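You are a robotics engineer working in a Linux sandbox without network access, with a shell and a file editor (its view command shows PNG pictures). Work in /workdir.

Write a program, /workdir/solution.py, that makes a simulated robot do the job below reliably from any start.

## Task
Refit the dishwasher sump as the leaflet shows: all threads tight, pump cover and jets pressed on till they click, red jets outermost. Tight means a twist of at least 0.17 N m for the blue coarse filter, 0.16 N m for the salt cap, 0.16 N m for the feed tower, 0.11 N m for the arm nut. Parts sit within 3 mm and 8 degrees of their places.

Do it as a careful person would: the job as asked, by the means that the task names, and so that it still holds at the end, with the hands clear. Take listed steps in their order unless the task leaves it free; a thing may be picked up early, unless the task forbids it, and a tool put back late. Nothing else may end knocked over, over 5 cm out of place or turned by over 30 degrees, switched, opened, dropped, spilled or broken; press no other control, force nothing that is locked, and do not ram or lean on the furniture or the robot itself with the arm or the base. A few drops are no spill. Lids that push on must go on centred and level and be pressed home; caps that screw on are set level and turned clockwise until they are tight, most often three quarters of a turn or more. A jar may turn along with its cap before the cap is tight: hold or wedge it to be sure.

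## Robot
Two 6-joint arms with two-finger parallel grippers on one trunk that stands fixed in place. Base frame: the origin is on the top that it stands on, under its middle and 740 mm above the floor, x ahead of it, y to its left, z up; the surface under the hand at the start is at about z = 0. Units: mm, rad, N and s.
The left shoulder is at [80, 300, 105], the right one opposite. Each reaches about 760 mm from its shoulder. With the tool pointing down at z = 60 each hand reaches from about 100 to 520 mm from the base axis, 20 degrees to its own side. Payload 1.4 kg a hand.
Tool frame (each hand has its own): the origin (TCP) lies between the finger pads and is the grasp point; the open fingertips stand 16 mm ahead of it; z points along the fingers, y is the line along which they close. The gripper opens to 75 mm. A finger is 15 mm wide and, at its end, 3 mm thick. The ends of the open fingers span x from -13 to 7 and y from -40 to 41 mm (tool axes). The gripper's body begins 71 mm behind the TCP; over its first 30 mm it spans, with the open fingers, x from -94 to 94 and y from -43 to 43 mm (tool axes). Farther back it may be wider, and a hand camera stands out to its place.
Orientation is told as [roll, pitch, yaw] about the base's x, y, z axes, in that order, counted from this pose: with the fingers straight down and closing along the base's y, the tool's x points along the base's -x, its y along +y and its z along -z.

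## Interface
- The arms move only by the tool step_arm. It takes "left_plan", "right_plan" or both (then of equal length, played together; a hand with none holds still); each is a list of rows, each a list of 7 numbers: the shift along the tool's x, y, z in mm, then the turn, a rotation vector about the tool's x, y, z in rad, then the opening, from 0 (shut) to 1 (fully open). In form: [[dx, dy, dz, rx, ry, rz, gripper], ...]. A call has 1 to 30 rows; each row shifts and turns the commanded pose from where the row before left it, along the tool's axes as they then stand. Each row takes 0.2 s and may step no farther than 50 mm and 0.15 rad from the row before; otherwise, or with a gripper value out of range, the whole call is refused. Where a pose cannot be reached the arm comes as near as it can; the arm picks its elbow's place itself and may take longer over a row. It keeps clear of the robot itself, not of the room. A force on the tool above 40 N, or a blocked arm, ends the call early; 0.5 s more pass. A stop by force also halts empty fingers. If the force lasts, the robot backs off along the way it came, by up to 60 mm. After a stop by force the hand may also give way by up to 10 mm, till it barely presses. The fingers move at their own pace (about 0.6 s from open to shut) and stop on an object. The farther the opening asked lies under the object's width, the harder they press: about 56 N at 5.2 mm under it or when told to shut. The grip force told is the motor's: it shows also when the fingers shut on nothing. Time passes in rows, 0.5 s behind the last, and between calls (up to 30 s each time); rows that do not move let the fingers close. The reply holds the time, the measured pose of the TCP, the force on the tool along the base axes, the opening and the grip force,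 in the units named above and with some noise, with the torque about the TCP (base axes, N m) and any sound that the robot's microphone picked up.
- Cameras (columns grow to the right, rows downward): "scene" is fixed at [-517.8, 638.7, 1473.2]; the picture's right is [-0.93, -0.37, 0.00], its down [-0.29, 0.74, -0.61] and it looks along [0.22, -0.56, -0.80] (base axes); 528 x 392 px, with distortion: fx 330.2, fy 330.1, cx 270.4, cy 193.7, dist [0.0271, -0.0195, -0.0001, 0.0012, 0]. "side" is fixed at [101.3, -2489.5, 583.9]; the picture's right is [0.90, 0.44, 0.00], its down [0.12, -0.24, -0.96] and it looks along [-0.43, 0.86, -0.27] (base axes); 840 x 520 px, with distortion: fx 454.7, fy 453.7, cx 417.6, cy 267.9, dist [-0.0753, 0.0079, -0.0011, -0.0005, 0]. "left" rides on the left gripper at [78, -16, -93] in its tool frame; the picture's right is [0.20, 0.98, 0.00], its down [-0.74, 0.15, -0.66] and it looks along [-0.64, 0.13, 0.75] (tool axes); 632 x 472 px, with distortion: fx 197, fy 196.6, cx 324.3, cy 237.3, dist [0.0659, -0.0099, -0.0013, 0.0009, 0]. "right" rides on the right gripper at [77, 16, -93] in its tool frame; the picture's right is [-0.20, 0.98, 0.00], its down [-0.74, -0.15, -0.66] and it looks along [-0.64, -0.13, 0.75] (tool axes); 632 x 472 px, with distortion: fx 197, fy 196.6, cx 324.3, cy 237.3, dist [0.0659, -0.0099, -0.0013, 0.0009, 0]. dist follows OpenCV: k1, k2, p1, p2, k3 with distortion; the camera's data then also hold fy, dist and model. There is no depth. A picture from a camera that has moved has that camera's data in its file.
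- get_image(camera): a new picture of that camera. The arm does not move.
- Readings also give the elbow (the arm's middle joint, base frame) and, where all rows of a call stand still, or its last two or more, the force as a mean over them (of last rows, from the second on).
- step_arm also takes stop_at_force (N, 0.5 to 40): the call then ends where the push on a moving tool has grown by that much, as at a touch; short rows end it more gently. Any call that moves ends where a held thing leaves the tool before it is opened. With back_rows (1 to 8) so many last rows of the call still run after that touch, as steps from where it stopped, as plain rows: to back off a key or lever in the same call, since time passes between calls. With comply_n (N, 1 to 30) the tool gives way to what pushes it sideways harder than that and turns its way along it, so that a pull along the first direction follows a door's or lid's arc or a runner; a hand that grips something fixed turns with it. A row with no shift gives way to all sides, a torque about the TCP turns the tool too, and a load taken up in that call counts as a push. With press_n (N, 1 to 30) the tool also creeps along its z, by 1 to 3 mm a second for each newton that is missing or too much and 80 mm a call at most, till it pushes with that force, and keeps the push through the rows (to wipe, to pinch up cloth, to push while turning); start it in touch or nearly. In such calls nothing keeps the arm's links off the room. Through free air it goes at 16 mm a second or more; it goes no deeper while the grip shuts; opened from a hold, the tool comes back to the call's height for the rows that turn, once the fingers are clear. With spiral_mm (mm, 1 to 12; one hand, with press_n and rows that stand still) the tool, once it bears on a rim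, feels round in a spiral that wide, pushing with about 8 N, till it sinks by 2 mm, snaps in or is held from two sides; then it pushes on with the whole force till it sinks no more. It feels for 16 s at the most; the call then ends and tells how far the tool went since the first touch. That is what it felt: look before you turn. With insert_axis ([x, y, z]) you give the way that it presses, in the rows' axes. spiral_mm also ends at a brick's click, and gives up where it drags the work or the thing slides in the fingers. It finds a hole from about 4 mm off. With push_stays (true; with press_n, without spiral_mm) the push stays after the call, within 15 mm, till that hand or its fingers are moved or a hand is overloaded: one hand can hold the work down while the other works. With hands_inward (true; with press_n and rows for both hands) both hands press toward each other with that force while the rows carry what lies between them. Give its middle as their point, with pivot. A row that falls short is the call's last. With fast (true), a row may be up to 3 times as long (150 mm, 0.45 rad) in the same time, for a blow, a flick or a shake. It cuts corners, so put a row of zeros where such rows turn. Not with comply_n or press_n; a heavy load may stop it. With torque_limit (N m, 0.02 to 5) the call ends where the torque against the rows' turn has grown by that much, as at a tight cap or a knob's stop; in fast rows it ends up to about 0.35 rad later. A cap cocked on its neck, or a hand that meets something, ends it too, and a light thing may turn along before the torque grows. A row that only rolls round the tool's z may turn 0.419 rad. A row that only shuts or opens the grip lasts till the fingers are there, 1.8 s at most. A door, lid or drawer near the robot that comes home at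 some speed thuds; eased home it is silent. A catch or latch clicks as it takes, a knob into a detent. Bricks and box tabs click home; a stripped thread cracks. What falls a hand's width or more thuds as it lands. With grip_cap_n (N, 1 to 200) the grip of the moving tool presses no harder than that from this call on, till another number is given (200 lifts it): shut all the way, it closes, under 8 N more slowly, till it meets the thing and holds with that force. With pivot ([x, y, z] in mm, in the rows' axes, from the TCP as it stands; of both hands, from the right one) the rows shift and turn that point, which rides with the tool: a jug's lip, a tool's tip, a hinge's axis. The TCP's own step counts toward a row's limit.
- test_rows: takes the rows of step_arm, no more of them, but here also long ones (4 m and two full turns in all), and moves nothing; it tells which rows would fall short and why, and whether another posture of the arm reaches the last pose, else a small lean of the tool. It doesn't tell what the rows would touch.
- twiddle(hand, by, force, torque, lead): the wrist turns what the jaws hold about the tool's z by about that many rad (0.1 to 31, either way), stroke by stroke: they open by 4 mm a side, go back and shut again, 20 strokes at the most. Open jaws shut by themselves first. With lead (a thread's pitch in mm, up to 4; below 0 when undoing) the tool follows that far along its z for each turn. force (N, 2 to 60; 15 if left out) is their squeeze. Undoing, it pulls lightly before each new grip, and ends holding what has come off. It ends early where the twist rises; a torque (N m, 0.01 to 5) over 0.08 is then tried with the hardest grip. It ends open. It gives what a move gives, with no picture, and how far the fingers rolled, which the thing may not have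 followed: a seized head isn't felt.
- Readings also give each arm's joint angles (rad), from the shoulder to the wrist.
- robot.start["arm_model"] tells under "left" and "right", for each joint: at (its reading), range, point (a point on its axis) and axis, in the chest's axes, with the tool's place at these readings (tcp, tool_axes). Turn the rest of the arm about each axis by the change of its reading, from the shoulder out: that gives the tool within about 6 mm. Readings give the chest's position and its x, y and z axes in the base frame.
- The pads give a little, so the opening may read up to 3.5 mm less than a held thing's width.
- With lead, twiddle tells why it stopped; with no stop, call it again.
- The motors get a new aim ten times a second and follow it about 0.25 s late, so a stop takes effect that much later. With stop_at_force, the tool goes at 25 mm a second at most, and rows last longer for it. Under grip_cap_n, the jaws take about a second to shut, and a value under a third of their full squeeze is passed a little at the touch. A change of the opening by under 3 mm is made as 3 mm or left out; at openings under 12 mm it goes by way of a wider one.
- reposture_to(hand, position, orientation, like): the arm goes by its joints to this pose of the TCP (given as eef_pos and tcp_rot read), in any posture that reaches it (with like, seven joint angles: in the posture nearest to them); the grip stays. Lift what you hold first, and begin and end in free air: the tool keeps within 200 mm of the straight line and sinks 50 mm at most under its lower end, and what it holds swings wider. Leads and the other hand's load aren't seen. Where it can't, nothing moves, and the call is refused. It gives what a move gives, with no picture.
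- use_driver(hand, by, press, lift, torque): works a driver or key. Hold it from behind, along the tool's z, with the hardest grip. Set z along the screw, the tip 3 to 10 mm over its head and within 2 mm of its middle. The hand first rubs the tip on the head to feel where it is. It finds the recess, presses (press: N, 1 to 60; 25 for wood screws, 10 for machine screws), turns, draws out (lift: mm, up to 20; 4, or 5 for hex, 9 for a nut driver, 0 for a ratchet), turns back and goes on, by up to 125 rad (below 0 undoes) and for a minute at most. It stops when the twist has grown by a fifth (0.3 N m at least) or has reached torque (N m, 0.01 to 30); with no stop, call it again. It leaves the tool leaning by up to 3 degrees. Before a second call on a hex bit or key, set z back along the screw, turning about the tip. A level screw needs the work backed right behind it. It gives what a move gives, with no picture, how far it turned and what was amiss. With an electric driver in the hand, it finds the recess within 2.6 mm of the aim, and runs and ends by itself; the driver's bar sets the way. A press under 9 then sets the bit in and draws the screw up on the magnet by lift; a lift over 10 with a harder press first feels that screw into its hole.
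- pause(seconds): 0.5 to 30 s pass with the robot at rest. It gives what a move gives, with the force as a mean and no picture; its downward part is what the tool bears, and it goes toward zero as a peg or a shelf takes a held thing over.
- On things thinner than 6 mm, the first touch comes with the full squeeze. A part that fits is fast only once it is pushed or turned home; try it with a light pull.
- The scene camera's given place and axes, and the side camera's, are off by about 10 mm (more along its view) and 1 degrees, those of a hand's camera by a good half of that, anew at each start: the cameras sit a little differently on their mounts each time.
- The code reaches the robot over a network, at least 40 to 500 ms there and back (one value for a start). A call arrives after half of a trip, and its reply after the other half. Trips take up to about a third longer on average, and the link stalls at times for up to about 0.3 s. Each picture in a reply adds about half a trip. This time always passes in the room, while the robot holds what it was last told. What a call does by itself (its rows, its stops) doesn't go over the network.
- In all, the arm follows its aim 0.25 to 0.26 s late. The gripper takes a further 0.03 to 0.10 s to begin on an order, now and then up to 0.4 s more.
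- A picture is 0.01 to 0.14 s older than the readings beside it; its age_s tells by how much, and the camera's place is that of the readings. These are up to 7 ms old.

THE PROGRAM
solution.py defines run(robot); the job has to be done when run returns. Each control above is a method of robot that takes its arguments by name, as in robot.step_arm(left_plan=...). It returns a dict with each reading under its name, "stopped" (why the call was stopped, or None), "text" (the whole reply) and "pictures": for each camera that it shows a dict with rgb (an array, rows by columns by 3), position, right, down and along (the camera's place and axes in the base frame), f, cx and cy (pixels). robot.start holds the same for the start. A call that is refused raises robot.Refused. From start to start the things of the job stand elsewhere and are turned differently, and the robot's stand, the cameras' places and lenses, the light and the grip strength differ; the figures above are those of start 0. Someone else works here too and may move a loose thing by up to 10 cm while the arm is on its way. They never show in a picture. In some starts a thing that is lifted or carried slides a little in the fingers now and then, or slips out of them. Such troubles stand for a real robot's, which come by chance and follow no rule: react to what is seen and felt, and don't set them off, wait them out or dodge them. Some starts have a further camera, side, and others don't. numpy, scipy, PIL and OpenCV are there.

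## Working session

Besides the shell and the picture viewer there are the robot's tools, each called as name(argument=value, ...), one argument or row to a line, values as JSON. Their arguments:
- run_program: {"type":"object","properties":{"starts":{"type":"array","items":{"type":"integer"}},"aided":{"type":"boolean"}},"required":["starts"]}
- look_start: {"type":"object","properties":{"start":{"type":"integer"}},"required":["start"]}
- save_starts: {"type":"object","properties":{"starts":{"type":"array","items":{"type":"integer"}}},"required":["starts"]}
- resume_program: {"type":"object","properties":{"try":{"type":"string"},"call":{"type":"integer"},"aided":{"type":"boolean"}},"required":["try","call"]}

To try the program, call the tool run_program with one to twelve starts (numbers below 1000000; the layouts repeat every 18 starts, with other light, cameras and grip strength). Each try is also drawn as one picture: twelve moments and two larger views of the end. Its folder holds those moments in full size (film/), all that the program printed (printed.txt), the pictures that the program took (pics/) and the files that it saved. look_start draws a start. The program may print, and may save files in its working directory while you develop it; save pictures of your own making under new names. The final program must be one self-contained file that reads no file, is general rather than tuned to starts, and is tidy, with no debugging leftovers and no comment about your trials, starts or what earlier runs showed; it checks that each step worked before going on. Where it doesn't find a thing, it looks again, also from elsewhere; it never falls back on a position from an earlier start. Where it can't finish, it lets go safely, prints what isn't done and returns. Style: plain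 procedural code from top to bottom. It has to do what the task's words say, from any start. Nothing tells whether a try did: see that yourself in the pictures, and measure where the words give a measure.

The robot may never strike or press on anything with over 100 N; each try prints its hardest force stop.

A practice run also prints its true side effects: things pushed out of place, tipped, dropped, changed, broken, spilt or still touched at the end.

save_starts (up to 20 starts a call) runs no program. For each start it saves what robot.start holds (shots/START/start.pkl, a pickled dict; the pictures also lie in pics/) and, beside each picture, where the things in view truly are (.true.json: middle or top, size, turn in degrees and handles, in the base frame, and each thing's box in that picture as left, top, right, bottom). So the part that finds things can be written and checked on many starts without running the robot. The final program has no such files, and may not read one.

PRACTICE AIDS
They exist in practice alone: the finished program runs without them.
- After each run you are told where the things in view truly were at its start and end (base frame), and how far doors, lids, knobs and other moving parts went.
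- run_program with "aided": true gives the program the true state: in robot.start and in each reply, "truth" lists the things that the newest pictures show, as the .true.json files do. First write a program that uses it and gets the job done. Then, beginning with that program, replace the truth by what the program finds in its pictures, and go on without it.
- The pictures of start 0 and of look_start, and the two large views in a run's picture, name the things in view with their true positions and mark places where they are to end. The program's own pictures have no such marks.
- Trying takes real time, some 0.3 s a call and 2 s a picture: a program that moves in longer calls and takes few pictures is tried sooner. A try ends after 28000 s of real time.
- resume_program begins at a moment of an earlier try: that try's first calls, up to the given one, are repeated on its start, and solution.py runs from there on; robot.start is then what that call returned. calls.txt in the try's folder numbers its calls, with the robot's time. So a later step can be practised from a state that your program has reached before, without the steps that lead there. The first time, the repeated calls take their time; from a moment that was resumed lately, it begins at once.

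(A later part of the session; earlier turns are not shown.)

```bash
cd /workdir; cp tmp/solution_021.py solution.py; cat src/h_planning.py
```

```text
from g_finding import *

# ---------------------------------------------------------------- choosing grasps and ways

# Points of the pads, in the tool frame, that a part's axis may pass through.
DEEP, TIP, CORNER = (-1.4, 0, 5), (1, 0, 11), (3.2, 0, 12.3)
TIP_CORNERS = np.array([(7.5, 0, 15.5), (-5, 0, 15.5)])
# Where a part is taken: half width, height of the lowest fingertip, place along the part, pad, greatest lean, cost.
GRIPS = {
    "sieve": [(29.8, 4.5, 0, TIP, 50, 0)],
    "strainer": [(18.2, 15.2, 0, TIP, 60, 0), (18.2, 6, 0, TIP, 180, .2)],
    "impeller": [(7, 15, 0, TIP, 115, 0)],
    "fine filter": [(23.1, 22, 0, DEEP, 180, 0), (23.1, 29, 0, TIP, 70, .2)],
    "pump cover": [(25.7, 10, 0, DEEP, 180, 0), (25.7, 19, 0, TIP, 60, .3)],
    "salt cap": [(26.5, 9, 0, DEEP, 180, 0), (26.5, 17, 0, TIP, 60, .3)],
    "coarse filter": [(25.2, 41, 0, TIP, 180, 0)],
    "tower": [(17.1, 50, 0, DEEP, 135, 0), (8.1, 70, 0, TIP, 135, 2)],
    "ring": [(16.2, 1.3, 0, CORNER, 50, 0)],
    "spray arm": [(23.1, 3, 0, TIP, 50, 0)] + [(16.3, 3, x, TIP, 50, .8) for x in (-45, 45)]
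                 + [(13.7, 3, x, TIP, 50, 2) for x in (-96, 96)],
    "nut": [(15.3, 5, 0, TIP, 180, 0)],
    "jet": [(7.9, 3.8, 0, TIP, 180, 0), (7.9, 4.8, 0, CORNER, 180, .3)],
}
SPINS = frame(turns(2, np.arange(24) * np.pi / 12))
BARRED = 1e3
# A part's place on the sump, the height of its foot there, that of the rim that it has to find,
# and the height at which it comes to bear before it is pressed or screwed down.
SEATS = {
    "sieve": (FILTER_SEAT, PLATE_TOP, 49.6, PLATE_TOP), "strainer": (SALT_SEAT, PLATE_TOP, 47.8, PLATE_TOP),
    "impeller": (PUMP_SEAT, PLATE_TOP, 52.5, PLATE_TOP), "fine filter": (FILTER_SEAT, PLATE_TOP, 50.5, PLATE_TOP),
    "pump cover": (PUMP_SEAT, PLATE_TOP, 61.8, 40), "salt cap": (SALT_SEAT, 35, 59.7, 44),
    "coarse filter": (FILTER_SEAT, 37, 76.8, 43), "tower": (TOWER_SEAT, 35, 47.5, 44),
    "ring": (TOWER_SEAT, 97.2, 138.8, 97.2), "spray arm": (TOWER_SEAT, 106, 138.8, 106),
    "nut": (TOWER_SEAT, 125, 138.8, 137),
}
# The twist, in N m, at which a thread is tight, and its pitch.
THREADS = {"salt cap": (0.16, 3), "coarse filter": (0.17, 6), "tower": (0.16, 3), "nut": (0.11, 2)}
SNAPS = ("pump cover", "jet")
# The height of a jet's foot on the spray arm, and the angle by which that arm tips on its bearing.
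JET_FOOT, PLAY = 16., 0.06
SUPPORTS = {"ring": "tower", "spray arm": "tower", "nut": "spray arm", "jet": "spray arm"}


def part_of(job, kind):
    return next(part for part in job.parts if part.kind == kind)


def seat_of(job, part):
    """Where a part belongs, going by what it sits on."""
    if part.kind == "jet":
        T = apply(part_of(job, "spray arm").T, (part.nipple, 0, JET_FOOT))
        return Record(T=frame(p=T), rim=T[2] + 8.6, bearing=T[2] + 2.5)
    at, foot, rim, bearing = SEATS[part.kind]
    centre = apply(job.sump, (*at, 0))
    if part.kind in SUPPORTS:
        under = part_of(job, SUPPORTS[part.kind]).T
        centre = apply(under, (rim - under[2, 3]) * UP)
    return Record(T=frame(p=(*centre[:2], foot)), rim=rim, bearing=bearing)


def grasps_of(part, arm):
    """The ways to hold a part: the tool's frames in the part's, the widths and the costs."""
    grasps = []
    for half, tip, along, pad, most, cost in GRIPS[part.kind]:
        for lean in np.radians([a for a in np.arange(-175, 181, 5) if abs(a) <= most and (abs(a) < 60 or a % 10 == 0)]):
            height = tip + max(3.5, ((TIP_CORNERS - pad) @ (np.sin(lean), 0, np.cos(lean))).max())
            grasps.append((tool_frame((along, 0, height), 0, lean), pad, 2 * half, cost))
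    if part.kind in ("jet", "fine filter", "coarse filter"):
        grasps += [(frame(turns(0, side * np.pi / 2), part.middle), (x, 0, 11), 2 * part.middle[2], 2)
                   for side in (1, -1) for x in (-2, 1, 4)]
    G, pads, widths, costs = map(np.array, zip(*grasps))
    G = shifted(G, -(G[:, :3, :3] @ pads[..., None])[..., 0])
    balls, radii = hand_balls(arm, 40)
    clear = clearance(apply(G, balls[radii > 5]), radii[radii > 5], [(part.shape, np.eye(4))], floor=False) > 5
    return G[clear], widths[clear], costs[clear]


def backed_off(T, distance):
    """Tool poses drawn back, half upward and half along the fingers."""
    return shifted(T, distance * unit(UP - T[..., :3, 2]))


def rest_pose(arm):
    return polar_pose(arm, *SURVEY[-1])


def surroundings(job, arm, without=None):
    """Everything that a hand has to keep clear of; the other hand is at rest."""
    other = rest_pose(next(a for a in job.arms.values() if a is not arm))
    return fixtures(job) + bodies(job, without) + [([box((-110, -60, -230), (110, 60, 20))], other)]


def strain(arm, T):
    """The cost of tool poses for the arm's limits."""
    room = ease(arm, T)
    return np.where(room > 0.03, 2 * np.clip(1 - room / 0.35, 0, 1) ** 2 + 60 * (0.08 - room).clip(0), BARRED)


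def pose_costs(job, arm, part, T, width, raised):
    """The cost of tool poses at a part, and of the raised ones from which they are reached."""
    costs = np.where((T[..., 2, 2] < 0.2) & (abs(T[..., 2, 1]) < 0.6), 0., BARRED)
    balls, radii = hand_balls(arm, width)
    free = costs < BARRED
    costs[free] = np.where((T[free][:, 2, :3] @ balls.T + T[free][:, 2, 3:] - radii).min(1) > 0.5, 0, BARRED)
    for poses in (T, raised):
        free = costs < BARRED
        costs[free] = np.maximum(costs[free], strain(arm, poses[free]))
    free = costs < BARRED
    if free.any():
        room = clearance(apply(T[free], balls), radii, surroundings(job, arm, part))
        wrist = np.abs(joints_to(arm, T[free])[:, 4:])
        costs[free] += np.where(room > 0.5, 1.5 * np.clip(1 - room / 3.5, 0, 1) ** 2, BARRED) + 0.1 * (wrist ** 2).sum(1)
    return costs


def level_spun(part, T):
    """A part's poses with all the turns about its axis that look alike."""
    if part.kind == "spray arm":
        return T[..., None, :, :] @ SPINS[::12]
    axis = T[..., :3, 2]
    side = unit(np.cross(UP, axis) + 1e-3 * EY)
    side = unit(side - axis * (side * axis).sum(-1, keepdims=True))
    return frame(np.stack([np.cross(side, axis), side, axis], -1), T[..., :3, 3])[..., None, :, :] @ SPINS


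def resting_costs(job, arm, part, places, G, widths):
    """Tool poses and costs for taking or leaving a part at places with grasps G, at the best turn for each."""
    poses, costs = np.zeros((len(places), len(G), 4, 4)), np.zeros((len(places), len(G)))
    for width, first in [(width, first) for width in set(widths) for first in range(0, len(places), 12)]:
        T = level_spun(part, places[first:first + 12])[:, None] @ G[None, widths == width, None]
        each = pose_costs(job, arm, part, T, min(width, 75), backed_off(T, 40))
        poses[first:first + 12, widths == width] = np.take_along_axis(T, each.argmin(-1)[..., None, None, None], 2)[:, :, 0]
        costs[first:first + 12, widths == width] = each.min(-1)
    return poses, costs


def seat_costs(job, arm, part, G, width):
    """For each grasp: the part's pose on its seat at the best turn, the cost, and the range of turn round it."""
    seat = seat_of(job, part)
    poses = frame(job.sump[:3, :3], seat.T[:3, 3]) @ SPINS
    T = poses[None] @ G[:, None]
    costs = pose_costs(job, arm, part, T, min(width + 9, 75), shifted(T, max(seat.rim + 12 - seat.T[2, 3], 35) * UP))
    costs += 0.6 * (np.arccos(-G[:, None, 2, 2].clip(-1, 1)) / 0.9) ** 2
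    if part.kind == "spray arm":
        costs += 1.5 * np.abs(SPINS[:, 0, 0]) ** 0.5
    span = np.zeros(costs.shape)
    if part.kind in THREADS:
        for k in range(1, 5):
            ends = np.maximum(np.roll(costs, k, 1), np.roll(costs, -k, 1))
            span += (span == k - 1) & (ends < np.minimum(costs + 1.5, BARRED))
        costs += np.array([BARRED, 4, 1.2, 0.3, 0])[span.astype(int)]
    best = costs.argmin(1)
    return poses[best], costs.min(1), span[np.arange(len(G)), best] * np.pi / 12


def on_its_edge(part):
    return part.kind == "spray arm" and abs(part.T[2, 1]) > 0.7


def free_places(job, part):
    """Resting poses on level ground, clear of other things, where a part can be put down to be taken anew.

    The spray arm, if it stands on its edge, is put down aslant, so that it tips over the right way up.
    """
    spots = apply(job.board, [(x, y, 0) for x in range(-230, 80, 20) for y in range(-470, 481, 20)])
    reach = 20 if part.kind == "spray arm" else min(part.size, 40) + 8
    ring = reach * np.vstack([0 * UP, SPINS[::3, :3, 0]])
    under = ground(job, spots[:, None] + ring)
    spots[:, 2] = under[:, 0]
    obstacles = fixtures(job) + bodies(job, part)
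    spots = spots[(np.ptp(under, axis=1) == 0) & (under[:, 0] <= BOARD_TOP) & (spots[:, 0] > 165)]
    spots = spots[clearance(spots[:, None] + 2 * ring + 14 * UP, 0, obstacles, floor=False) > 2]
    chosen = [spots[norm(spots - apply(part.T, part.middle)).argmin()]]
    while len(chosen) < 14:
        chosen.append(spots[norm(spots[:, None] - chosen).min(1).argmax()])
    if part.kind == "spray arm":
        Rs = SPINS[::2, :3, :3] @ turns(0, 1.) if on_its_edge(part) else SPINS[:12, :3, :3]
    else:
        tilts = [t for t in part.tilts if t < 3 and t <= angle_between(part.T[:3, 2], UP) + 0.3]
        Rs = np.vstack([SPINS[::3 if t else 24, :3, :3] @ turns(1, t) for t in tilts])
    places = rested(job, part, frame(Rs, np.array(chosen)[:, None] - Rs @ part.middle).reshape(-1, 4, 4))
    outlines = apply(places, np.vstack([part.outline[::5], part.skin]))
    level = np.ptp(ground(job, outlines[:, None] + 8 * SPINS[::6, None, :3, 0]), axis=(1, 2)) == 0
    return places[level & (clearance(outlines + 12 * UP, 0, obstacles, floor=False) > 8)]


def pick_costs(job, part, G, openings):
    """Tool poses and costs for each hand to take a part with grasps G. Poses like those that have failed cost more."""
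    picks, costs = map(np.vstack, zip(*[resting_costs(job, arm, part, part.T[None], G, openings) for arm in job.arms.values()]))
    for k, T in part.failed:
        costs[k] += 2 * np.exp(-norm((picks[k] - T)[:, :3, :3].reshape(-1, 9)) ** 2 / 0.1)
    return picks, costs


def plan(job, part, gap):
    """The first move of the cheapest way to bring a part to its seat, putting it down in between where needed."""
    arms = list(job.arms.values())
    G, widths, own = grasps_of(part, arms[0])
    own = own + 2.5
    picks, costs = pick_costs(job, part, G, widths + 2 * gap)
    direct = np.array([seat_costs(job, arm, part, G, widths[0])[1] for arm in arms])
    onward, targets = direct, np.full(direct.shape, -1)
    if (costs + own + direct).min() > 6.5:
        places = free_places(job, part)
        stops = np.stack([resting_costs(job, arm, part, places, G, widths + 14)[1] for arm in arms], 1)
        stops += (0.5 * (places[:, 2, 2] < 0.9) + norm(places[:, :3, 3] - part.T[:3, 3]) / 1000)[:, None, None]
        for _ in range(4 * bool(len(places))):
            through = stops + (stops + own + onward).min((1, 2))[:, None, None]
            targets, onward = np.where(through.min(0) < direct, through.argmin(0), -1), np.minimum(through.min(0), direct)
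    total = costs + own + onward
    k, g = np.unravel_index(total.argmin(), total.shape)
    note(job, "  plan", arms[k].name, total[k, g], "lean", np.degrees(np.arctan2(G[g, 0, 2], -G[g, 2, 2])), widths[g], "joints", joints_to(arms[k], picks[k, g]).round(2).tolist(), targets[k, g] >= 0)
    if total[k, g] < BARRED:
        return Record(arm=arms[k], hand=k, pick=picks[k, g], width=widths[g], opening=min(widths[g] + 2 * gap, 75),
                      place=places[targets[k, g]] if targets[k, g] >= 0 else None)


def plan_askew(job, part):
    """A move into the open for a small part that lies where no proper grasp has room: the jaws take it across a slant."""
    R = (turns(0, np.radians([-55, -40, -25, 25, 40, 55]))[:, None] @ turns(1, np.arange(24) * np.pi / 12)).reshape(-1, 3, 3)
    extent = R[:, :, 1] @ (part.outline - part.middle).T
    centres = part.middle + R[:, :, 1] * (extent.max(1) + extent.min(1))[:, None] / 2
    G = np.vstack([frame(R, centres - R @ pad) for pad in (TIP, CORNER)])
    widths, places = np.tile(np.ptp(extent, axis=1).round(), 2), free_places(job, part)
    picks, costs = pick_costs(job, part, G, widths + 7)
    costs += 0.4 * (np.arange(len(G)) >= len(R)) + BARRED * (widths > 68)
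    k, g = np.unravel_index(costs.argmin(), costs.shape)
    note(job, "  askew", k, costs[k, g], widths[g], picks[k, g, :3, :3])
    if costs[k, g] < BARRED and part.size < 40 and len(places):
        return Record(arm=list(job.arms.values())[k], hand=k, pick=picks[k, g], width=widths[g] - 2, opening=widths[g] + 7,
                      place=places[0])


def plan_tipping(job, part):
    """A move into the open for the spray arm on its edge: the jaws take the faces of its hub."""
    R = (turns(2, np.radians(range(-45, 46, 15)))[:, None] @ turns(0, np.radians([90, -90]))).reshape(-1, 3, 3)
    G, openings, places = frame(R, 9.2 * UP - R @ (TIP + 15 * UP)), np.full(len(R), 33.), free_places(job, part)
    if not len(places):
        return None
    picks, costs = pick_costs(job, part, G, openings)
    stops = np.stack([resting_costs(job, arm, part, places, G, openings)[1] for arm in job.arms.values()], 1)
    total = costs + stops + norm(places[:, :3, 3] - part.T[:3, 3])[:, None, None] / 300 + abs(R[:, 0, 2])
    i, k, g = np.unravel_index(total.argmin(), total.shape)
    note(job, "  tipping", k, total[i, k, g], len(places), places[i, :3, 3], picks[k, g, :3, :3])
    if total[i, k, g] < BARRED:
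        return Record(arm=list(job.arms.values())[k], hand=k, pick=picks[k, g], width=18.4, opening=33., place=places[i])


def look_poses(job, arm, part, point):
    """Two tool poses from which the hand's camera sees a place well and from different sides, and their cost.

    After setbacks with a part the choice is varied, so that a misleading view is not taken again and again.
    """
    bearing = np.arctan2(*(point - arm.base)[1::-1])
    rolls, pitches = np.radians([-100, -70, -35, 0, 35, 70, 100]), np.radians(range(-25, 66, 15))
    roll, pitch, x, z = [a.ravel() for a in np.meshgrid(rolls, pitches, (0, 30, 60), (55, 85, 125, 180))]
    T = tool_frame(point, bearing + roll, pitch)
    T = shifted(T, -T[:, :3, 0] * x[:, None] - T[:, :3, 2] * z[:, None])
    camera = T @ arm.mount
    sight = camera[:, :3, 3] - point
    off_axis = np.arccos(-(unit(sight) * camera[:, :3, 2]).sum(1)) + np.arctan2(min(part.size, 55) + 18, norm(sight))
    costs = (strain(arm, T) + abs(norm(sight) - 130 - part.size) / 70 + 3 * (unit(sight)[:, 2] - 0.85) ** 2
             + 0.15 * roll ** 2 + 10 * (off_axis - 0.78).clip(0) + 0.6 * min(part.setbacks, 3) * job.rng.random(len(T)))
    balls, radii = hand_balls(arm, 75)
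    free = np.flatnonzero(costs < BARRED)
    obstacles = surroundings(job, arm) + [([stud(60, -20, 25)], frame(p=point))]
    free = free[clearance(apply(T[free], balls), radii, obstacles) > 15]
    around = point + np.vstack([12 * SPINS[::6, :3, 0], 6 * SPINS[::6, :3, 0] - 5 * UP, 0 * UP])
    blockers = fixtures(job) + bodies(job, part)
    free = free[np.argsort(costs[free])[:60]]
    for i in free:
        costs[i] += 3 * np.mean(~unhidden(around, point + sight[i], blockers))
    if not len(free):
        return [], BARRED
    first = free[costs[free].argmin()]
    apart = norm(unit(sight[free]) - unit(sight[first]))
    second = free[(costs[free] + 8 * (0.35 - apart).clip(0) + 0.3 * abs(roll[free] - roll[first])).argmin()]
    return [T[first], T[second]], costs[first] + costs[second]


def way_to(job, arm, T, caution=1):
    """Joint readings along a short way to a pose that keeps the hand, and what it holds, clear of everything."""
    goal, t = joints_to(arm, T), np.linspace(0, 1, 21)[:, None]
    bumps = np.array([(0, -rise, fold, rise * level - fold * level, 0, 0)
                      for rise in (0, .07, .15, .25, .4, .6) for fold in (0, .2, .45, -.25) for level in (0, 1)])
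    paths = []
    for wait in (0, 0.2):
        share = np.clip((t - wait) / (1 - 2 * wait), 0, 1)
        paths += list(arm.q + share * (goal - arm.q) + bumps[:, None] * np.minimum(1, 5 * np.minimum(t, 1 - t)))
    paths = np.array(paths)
    paths = paths.clip(np.minimum(JOINT_LOW + 0.04, goal), np.maximum(JOINT_HIGH - 0.04, goal))
    poses = true_pose(arm, paths)
    balls, radii = hand_balls(arm, max(arm.opening, arm.width))
    if arm.load is not None:
        load = apply(arm.held, np.vstack([arm.load.outline[::4], arm.load.skin]))
        balls, radii = np.vstack([balls, load]), np.r_[radii, np.zeros(len(load))]
    costs = norm(np.diff(poses[..., :3, 3], axis=1)).sum(1) / 100
    for room, enough in ((clearance(apply(poses, balls), radii, surroundings(job, arm, arm.load)), 20),
                         (self_clearance(arm, paths, poses), 14 * caution)):
        wanted = np.minimum(enough, np.minimum(room[:, :1] + 60 * caution * t.T, room[:, -1:] + 60 * caution * (1 - t.T)))
        costs += ((wanted - room).clip(0) ** 2).max(1) / 15
    return paths[costs.argmin(), 1:]
```

```bash
cd /workdir; cat src/j_job.py; cat src/g_finding.py
```

```text
from i_handling import *

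# ---------------------------------------------------------------- the job


def install(job, part):
    note(job, "PART", part.name)
    job.clicks, upset = 0, False
    for _ in range(14):
        if clicked(job, part):
            part.T, part.seated, part.fast = seat_of(job, part).T, True, True
        if part.seated and part.fast:
            return
        try:
            if upset:
                see_sump(job)
            upset = False
            (fasten if part.seated else bring)(job, part)
        except Setback as setback:
            print(part.name + ":", setback)
            note(job, "SETBACK", part.name, setback)
            part.setbacks, upset = part.setbacks + 1, True
            recover(job)
            job.robot.keep(job)  # DEV
    raise Unfinished("the " + part.name + " could not be fitted")


def find_all(job):
    views = survey(job)
    for arm in job.arms.values():
        learn_grey(job, arm, views)
    find_parts(job, views, job.parts)


def fit_all(job):
    spray_arm, jets = part_of(job, "spray arm"), [part for part in job.parts if part.kind == "jet"]
    for part in job.parts:
        job.robot.keep(job)  # DEV
        if part.kind == "jet" and not part.seated:
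            spray_arm.fast = abs(skew(job, spray_arm)) < 0.2
            install(job, spray_arm)
            used = [jet.nipple for jet in jets if jet.seated]
            free = [x for x in NIPPLES if (abs(x) > 100) == (part.colour == "red") and x not in used]
            part.nipple = min(free, key=lambda x: apply(spray_arm.T, x * EX)[1])
        install(job, part)
    job.robot.keep(job)  # DEV
    see_sump(job)
    spray_arm.fast = False
    install(job, spray_arm)


def park(job):
    recover(job)
    for arm in job.arms.values():
        arm.opening = 75
        follow(job, arm, way_to(job, arm, rest_pose(arm)) if job.leaflet is not None else [joints_to(arm, rest_pose(arm))])


def run(robot):
    job = Record(robot=robot, arms={hand: new_arm(robot.start, hand) for hand in ("left", "right")},
                 parts=[new_part(*entry) for entry in PARTS], sump=None, board=None, leaflet=None,
                 drift=np.zeros((6, 6)), clicks=0, origin=None, rng=np.random.default_rng(0))
    job = robot.resumed(job)  # DEV
    try:
        if job.sump is None: find_all(job)  # DEV
        # FINAL find_all(job)
        fit_all(job)
        twists = ["%s %.2f" % (part.name, part.twist) for part in job.parts if part.kind in THREADS]
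        print("The sump is refitted. Twists in N m:", ", ".join(twists))
    except Exception as trouble:
        note(job, "TRACE", __import__("traceback").format_exc())
        print("Stopped:", trouble)
        print("Not done:", ", ".join(part.name for part in job.parts if not (part.seated and part.fast)))
    try:
        park(job)
    except (Setback, robot.Refused) as trouble:
        print("The hands are not parked:", trouble)
from f_motion import *

# ---------------------------------------------------------------- finding loose parts

# Name, shape, colour, brightness against the bench, and the tilts in degrees at which the part rests.
PARTS = [("flat sieve", "sieve", "grey", (-.8, .1), (0, 180)),
         ("salt strainer", "strainer", "grey", (-.35, .9), (0, 90, 180)),
         ("impeller", "impeller", "grey", (-.3, .9), (0, 113)),
         ("fine filter", "fine filter", "grey", (-.7, .15), (0, 90)),
         ("pump cover", "pump cover", "grey", (-.1, .9), (0, 90, 180)),
         ("salt cap", "salt cap", "grey", (-1.5, -.3), (0, 90, 180)),
         ("coarse filter", "coarse filter", "blue", (-2, 2), (0, 82, 180)),
         ("feed tower", "tower", "grey", (-.6, .4), (0, 91)),
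         ("bearing ring", "ring", "yellow", (-2, 2), (0,)),
         ("spray arm", "spray arm", "grey", (-.5, .5), (0, 90)),
         ("arm nut", "nut", "grey", (-1.5, -.25), (0, 90, 180))]
PARTS += [(colour + " jet", "jet", colour, (-2, 2), (0, 90, 134, 180)) for colour in ("green", "red") for _ in range(2)]
SURE = 0.5


def skin_points(shape, count):
    """Points spread evenly over the surface of a shape's first solid, with their normals."""
    profile = shape[0].profile
    steps = np.diff(profile, axis=0)
    ends = np.r_[0, np.cumsum(norm(steps) * (profile[1:, 0] + profile[:-1, 0]))]
    at = (np.arange(count) + 0.5) / count * ends[-1]
    r, z = [np.interp(at, ends, c)[:, None] for c in profile.T]
    out, step = turns(2, 2.39996 * np.arange(count))[:, :, 0], unit(steps)[np.searchsorted(ends, at) - 1]
    return r * out + z * UP, step[:, 1:] * out - step[:, :1] * UP


def new_part(name, kind, colour, shade, tilts):
    shape = SHAPES[kind]
    outline = outline_points(shape, 24)
    wings = [np.linspace(a, b, 8) * 0.95 for s in shape if s.kind == "hull" for a, b in s.edges if norm(b - a) > 50]
    skin = np.vstack([skin_points(shape, 12 if wings else 48)[0], *wings])
    middle = UP * outline[:, 2].max() / 2
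    return Record(name=name, kind=kind, shape=shape, colour=colour, shade=shade, tilts=np.radians(tilts), outline=outline,
                  skin=skin, middle=middle, size=norm(outline - middle).max(), T=None, score=0., places=[],
                  seated=False, fast=False, setbacks=0, misses=0, failed=[], nipple=0., presses=0,
                  twist=0., firm=0, checked=False, idle=[0.06])


def colour_features(view):
    """Yellowness, greenness and brightness of each pixel."""
    red, green, blue = np.moveaxis(np.log(cv2.GaussianBlur(view.rgb.astype(np.float32), (0, 0), 0.7) + 12), -1, 0)
    return np.stack([(red + green) / 2 - blue, green - red, (red + green + blue) / 3], -1)


def sample(picture, uv):
    return picture[uv[..., 1].round().astype(int).clip(0, picture.shape[0] - 1),
                   uv[..., 0].round().astype(int).clip(0, picture.shape[1] - 1)].astype(float)


def shown(view, P, others=()):
    seen = in_picture(view, project(view, P))
    seen[seen] = unhidden(P[seen], view.T[:3, 3], [*view.blockers, *others])
    return seen


def learn_grey(job, arm, views):
    """Takes the sump's steel plate as what grey looks like to this hand's camera."""
    plate = apply(job.sump, [(x, y, PLATE_TOP) for x in range(-80, 81, 10) for y in range(-120, 121, 10)])
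    seen = [sample(colour_features(v), project(v, plate[shown(v, plate)])) for v in views if v.arm is arm]
    if sum(map(len, seen)) > 50:
        arm.grey = np.median(np.vstack(seen), 0)[:2]


def colour_map(view, colour):
    """How much each pixel, from 0 to 1, has a colour."""
    if view.colours is None:
        features = colour_features(view)
        yellow, green = np.moveaxis(features[..., :2] - view.arm.grey, -1, 0)
        evidence = {"grey": np.minimum.reduce([(0.2 - yellow) / 0.16, (yellow + 0.4) / 0.2, (0.3 - abs(green + 0.03)) / 0.2]),
                    "blue": (-0.42 - yellow) / 0.25, "red": (-0.52 - green) / 0.3,
                    "green": np.minimum(green - 0.22, yellow + 0.25) / 0.2,
                    "yellow": np.minimum((yellow - 0.66) / 0.2, (green + 0.42) / 0.2)}
        hidden = np.pad(np.zeros(np.subtract(yellow.shape, 2), np.uint8), 1, constant_values=1)
        for solid in view.blockers[0][0]:
            corners = project(view, apply(view.tool, solid.points))
            cv2.fillConvexPoly(hidden, cv2.convexHull(corners[corners[:, 0] > -999].astype(np.int32)), 1)
        view.colours = {k: np.where(hidden, 0.3, (e + 0.5).clip(0, 1)).astype(np.float16) for k, e in evidence.items()}
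        view.colours["brightness"] = features[..., 2].astype(np.float16)
    return view.colours[colour]


def ground(job, P):
    """Height of what lies under points: the bench, the board, its peg or the sump's plate."""
    x, y, _ = np.moveaxis(apply(inverse(job.board), P), -1, 0)
    plate = (abs(apply(inverse(job.sump), P)[..., :2]) < (91, 139)).all(-1)
    peg, board = np.hypot(x - PEG.at[0], y - PEG.at[1]) < 15, (abs(x + 42) < 148) & (abs(y) < 420)
    return np.select([plate, peg, board], [PLATE_TOP, 21., BOARD_TOP], 0.)


def rested(job, part, T):
    """The poses raised or lowered until the part touches the ground."""
    P = apply(T, part.outline)
    return shifted(T, (ground(job, P) - P[..., 2]).max(-1)[..., None] * UP)


def resting_turns(part):
    """Ways that a part may be turned: resting on level ground, or leaning on the board's edge."""
    if part.kind == "spray arm":
        Rs = turns(2, np.arange(60) * np.pi / 30)
        return np.vstack([Rs[:30], Rs @ turns(0, np.pi / 2)]) if part.setbacks else Rs[:30]
    count = 24 if part.kind == "tower" else 12
    return np.vstack([turns(2, np.arange(n) * 2 * np.pi / n) @ turns(1, tilt)
                      for tilt, n in [(t, count if np.sin(t) > 0.1 else 1) for t in part.tilts] + [(0.38, 4)]])


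def silhouette(view, part, T):
    """Points on a part, and points that show just outside its outline, in its frame."""
    eye = apply(inverse(T), view.T[:3, 3])
    sight = unit(part.middle - eye)
    across = unit(np.cross(sight, (0.48, 0.6, 0.64)))
    ring = turns(2, np.arange(16) * np.pi / 8)[:, :2, 0] @ (across, np.cross(sight, across))
    offsets = part.outline - eye
    corners = part.outline[((offsets / (offsets @ sight)[:, None].clip(20)) @ ring.T).argmax(0)]
    outside = corners + max(3.5, 2.5 * norm(eye) / view.f[0]) * ring
    return part.skin, np.vstack([outside + (np.roll(outside, 1, 0) - outside) * t for t in (0, .33, .67)])


def colour_contrast(view, part, T, poses):
    """For poses near T, how much more of the part's colour lies inside its outline than round it."""
    inside, outside = [sample(colour_map(view, part.colour), project(view, apply(poses, P)))
                       for P in silhouette(view, part, T)]
    return inside.mean(-1) - outside.mean(-1)


def climb(job, view, part, T, steps, rng):
    """Slides and turns a resting pose to where the colour contrast is highest."""
    for step in steps:
        moves = rng.standard_normal((100, 3)) * step
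        moves[0] = 0
        R, middle = turns(2, moves[:, 2] / max(part.size, 40) / 1.5), apply(T, part.middle)
        poses = frame(R @ T[:3, :3], middle + moves * (1, 1, 0) + R @ (T[:3, 3] - middle))
        contrast = colour_contrast(view, part, T, poses)
        T = along_sight(job, view, part, poses[contrast.argmax()])
    return contrast.max(), T


def well_known(job, without):
    """The leaflet and the parts that were seen well."""
    parts = [(p.shape, p.T) for p in job.parts if p is not without and p.T is not None and p.score > SURE]
    return [([LEAFLET], job.leaflet)] + parts


def mounted(job, without):
    """The sump and what sits on it."""
    return [(SUMP, job.sump)] + [(p.shape, p.T) for p in job.parts if p.seated and p is not without]


def colour_spots(job, views, part, near, within):
    """Places on the bench where the views agree on a patch of the part's colour, the plainest first."""
    middle, half = (job.board[:2, 3] - (60, -60), (270, 580)) if near is None else (near[:2], within)
    X, Y = np.meshgrid(*[np.arange(a - 24, b + 24, 4.) for a, b in zip(middle - half, middle + half)], indexing="ij")
    P = np.stack([X.ravel(), Y.ravel(), 0 * X.ravel()], 1)
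    P[:, 2], size = ground(job, P) + min(part.middle[2], 21), min(part.size, 30)
    weights = np.array([shown(v, P, well_known(job, part)) / norm(P - v.T[:3, 3]) ** 3 for v in views])
    top = (weights * [sample(colour_map(v, part.colour), project(v, P)) for v in views]).sum(0) / (weights.sum(0) + 1e-12)
    patch = np.subtract(*[cv2.GaussianBlur(top.reshape(X.shape), (0, 0), size / n) for n in (8, 3)])
    peaks = ((patch >= cv2.dilate(patch, np.ones((7, 7)))) & (patch > 0.04)).ravel()
    peaks &= (np.abs(P[:, :2] - middle) < half).all(1)
    return P[peaks][np.argsort(-patch.ravel()[peaks])]


def along_sight(job, view, part, T):
    """The pose moved along the line of sight until the part rests on the ground."""
    sight = apply(T, part.middle) - view.T[:3, 3]
    return shifted(T, sight * (rested(job, part, T) - T)[2, 3] / min(sight[2], -0.4 * norm(sight)))


def belief(T, point, spread, axes=np.eye(3)):
    """Information matrix for a pose whose deviations are given at a point of it, along and about some axes."""
    lever = np.kron(np.eye(2), axes.T)
    lever[:3, 3:] = axes.T @ np.cross(np.eye(3), T[:3, :3] @ point).T
    return lever.T @ np.diag(np.asarray(spread, float) ** -2) @ lever


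def shading_match(view, part, T):
    """Correlation of the picture's brightness with the light that the sky would cast on the part."""
    P, normals = skin_points(part.shape, 500)
    P, normals = apply(T, P + 0.1 * normals), normals @ T[:3, :3].T
    seen = shown(view, P, [(part.shape, T)])
    P, normals = P[seen], normals[seen]
    sky = np.vstack([UP, unit(turns(2, np.arange(6) * np.pi / 3) @ (1, 0, 0.8))])
    light = np.log(1 + sum(unhidden(P, T[:3, 3] + 1000 * d, [(part.shape, T)]) * (normals @ d).clip(0) for d in sky))
    brightness = sample(colour_map(view, "brightness"), project(view, P))
    if len(P) < 20:
        return 0.
    return np.cov(light, brightness)[0, 1] / np.hypot(light.std() * brightness.std(), 0.02)


def rating(view, part, T, others=()):
    """How well a fitted part matches a view in edges, colour and shading; about 0.6 where it is right."""
    P, tangent = visible_edges(view, part.shape, T, others)
    if len(P) < 12:
        return 0.
    offset, weight = nearest_edges(edge_profiles(view, *edge_geometry(view, T, P, tangent)[:2], 1.5), 1.5)
    edges = np.mean(np.sqrt(weight) * np.exp(-0.5 * (offset / 0.75) ** 2))
    richness = len(P) * norm(view.T[:3, 3] - T[:3, 3]) / (2 * min(part.size, 60) * view.f[0])
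    inside, outside = [np.median(sample(colour_map(view, "brightness"), project(view, apply(T, points))))
                       for points in silhouette(view, part, T)]
    odd = max(part.shade[0] - inside + outside, inside - outside - part.shade[1], 0)
    shading = 0.6 if part.colour == "blue" else shading_match(view, part, T)
    return (edges * min(richness, 2.5) ** 0.2 * min(0.45 + 0.65 * colour_contrast(view, part, T, T), 1)
            * max(1 - odd, 0.5) * (0.75 + 0.33 * shading))


def height_doubt(view, point):
    """By how much, in mm, the height at which a view shows a point may be off."""
    h = error_jacobian(view.arm, point, view.q)[2]
    return float(np.sqrt(h @ view.arm.cov @ h))


def learn_height(job, view, part, T):
    """Corrects an arm's errors by how far a resting part seems to float, and returns the part's pose after that."""
    arm, J = view.arm, error_jacobian(view.arm, T[:3, 3], view.q)
    gain = arm.cov @ J[2] / (J[2] @ arm.cov @ J[2] + 2.5 ** 2)
    change = gain * (rested(job, part, T) - T)[2, 3]
    arm.errors, arm.cov = arm.errors + change, arm.cov - np.outer(gain, J[2] @ arm.cov)
    return nudged(T, J @ change)


def fit_resting(job, views, part, T, others, seed):
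    """Fits a part that lies on the ground; on level ground it takes a tilt at which the part can rest.

    The leaflet's drawings look like parts, so a fit that is close to it counts less.
    """
    reaches = (10, 5, 3) if part.size > 50 else (6, 3)
    doubt = height_doubt(views[0], T[:3, 3])
    prior = belief(T, part.middle, [6 + doubt] * 3 + [.2] * 3)
    T = fit(views, part.shape, T, prior, others, 4 * (seed % 2), reaches, seed=seed).T
    tilt = angle_between(T[:3, 2], UP)
    rest = part.tilts[np.abs(part.tilts - tilt).argmin()]
    level = np.ptp(ground(job, apply(T, part.outline) + 9 * np.array([EX, -EX, EY, -EY])[:, None])) == 0
    snug = abs(rest - tilt) < (0.35 if level else 0.12) or np.hypot(*(T[:2, 3] - apply(job.board, PEG.at)[:2])) < 10
    if snug:
        T = swung(T, apply(T, part.middle), unit(np.cross(UP, T[:3, 2])) * (rest - tilt))
    prior = belief(T, part.middle, [4 + doubt, 4 + doubt, doubt + (1 if level else 5)] + [.015 if snug else .1] * 2 + [.1])
    found = fit(views, part.shape, along_sight(job, views[0], part, T), prior, others, reaches=(3,), start=T)
    singly = [fit([v], part.shape, found.T, [1] * 3 + [.004] * 3, others, reaches=(3,)) if views[1:] else found for v in views]
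    apart = solid_distance(LEAFLET, apply(inverse(job.leaflet) @ found.T, part.skin))
    likelihood = (1 if snug else 0.8 if level else 0.95) * (1 - 0.6 * np.mean(apart < 0.65 * min(part.size, 30)))
    found.score = likelihood * np.mean([rating(v, part, f.T, others) for v, f in zip(views, singly)])
    return found


def seek(job, views, part, near=None, within=0, fits=3):
    """Poses at which the views show a part, the likeliest first. Views of one place are fitted together."""
    others = mounted(job, part) + [([BOARD], job.board)]
    Rs, rng, found = resting_turns(part), np.random.default_rng(0), []
    step = min(4 + part.size / 3, 22)
    spots = [spot for spot in colour_spots(job, views, part, near, within) if not taken(job, part, spot[None], 4)]
    for spot in spots[:16]:
        around = spot + min(part.size, 70) * np.array([EX, -EX, EY, -EY, UP / 2, 0 * UP])
        worth = [shown(v, around, others[:1]).mean() ** 3 / norm(v.T[:3, 3] - spot) for v in views]
        showing = [views[i] for i in np.argsort(worth)[::-1][:1 if near is None else 2] if worth[i] > 0.4 * max(worth)]
        if not showing:
            continue
        poses = rested(job, part, frame(Rs, spot - Rs @ part.middle))
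        guesses = [climb(job, showing[0], part, T, [step], rng) for T in poses]
        guesses = guesses[:1] + sorted(guesses[1:], key=lambda g: -g[0])[:2 * fits]
        guesses = [climb(job, showing[0], part, T, [step, step / 2, step / 4], rng) for _, T in guesses]
        guesses = guesses[:1] + sorted(guesses[1:], key=lambda g: -g[0])[:fits]
        found += [(fit_resting(job, showing, part, T, others, 1), showing) for contrast, T in guesses if contrast > 0.3]
    if near is not None and part.T is not None and norm(apply(part.T, part.middle) - near) < 10:
        found += [(fit_resting(job, views, part, part.T, others, seed), views) for seed in (0, 1)]
    found.sort(key=lambda f: -f[0].score)
    again = [fit_resting(job, showing, part, f.T, others, seed) for f, showing in found[:3] for seed in (2, 3)]
    found = sorted([f for f, _ in found] + again, key=lambda f: -f.score)
    return [f for f in found if not taken(job, part, apply(f.T, part.skin), 0)]


def fit_all_turns(job, views, part, found):
    """Fits a part anew, where it was found, from every way that it may be turned; returns the best fit."""
    Rs, others = resting_turns(part), mounted(job, part) + [([BOARD], job.board)]
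    fits = [fit_resting(job, views, part, T, others, 0) for T in frame(Rs, apply(found.T, part.middle) - Rs @ part.middle)]
    return max([found] + [f for f in fits if not taken(job, part, apply(f.T, part.skin), 0)], key=lambda f: f.score)


def taken(job, part, points, margin):
    """Whether something else that is known is where the points are."""
    known = well_known(job, part) + [([TOWEL], job.board), (POSTS, np.eye(4))]
    return np.mean(clearance(points[:, None], 0, known, floor=False) < margin) > 0.3


def share_out(offers):
    """Chooses at most one of each part's fits, so that no two overlap and their scores add up to the most."""
    fits = [(part, f) for part, found in offers for f in found]
    middles = np.reshape([apply(f.T, part.middle) for part, f in fits], (-1, 1, 3))
    overlap = np.array([clearance(middles, 0, [(part.shape, f.T)], floor=False) < 3 for part, f in fits])
    overlap, choices = overlap + overlap.T, [[]]
    for part, _ in offers:
        choices += [chosen + [i] for chosen in choices for i in range(len(fits))
                    if fits[i][0] is part and not overlap[i, chosen].any()]
        choices = sorted(choices, key=lambda chosen: -sum(fits[i][1].score for i in chosen))[:100]
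    return [fits[i] for i in choices[0]]


def find_parts(job, views, parts):
    """Finds the parts, those that are easiest to tell first, and notes where else each might be."""
    for part in parts:
        part.T, part.score = None, 0.
    found = {}
    for part in sorted(parts, key=lambda p: -p.size * (p.kind != "fine filter") - 12 * (p.kind == "jet")):
        if part.name not in found:
            fits = seek(job, views, part, fits=6 if part.size > 50 else 3)
            middles = np.reshape([apply(f.T, part.middle) for f in fits], (-1, 3))
            found[part.name] = [f for i, f in enumerate(fits) if (norm(middles[:i] - middles[i]) > 12).all()][:6]
            if fits and fits[0].score > SURE + 0.13:
                part.T, part.score = fits[0].T, fits[0].score
    for part in parts:
        part.T, part.score, part.places = None, 0., [apply(f.T, part.middle) for f in found[part.name]]
    for part, f in share_out([(part, found[part.name]) for part in parts]):
        part.T, part.score = f.T, f.score
```

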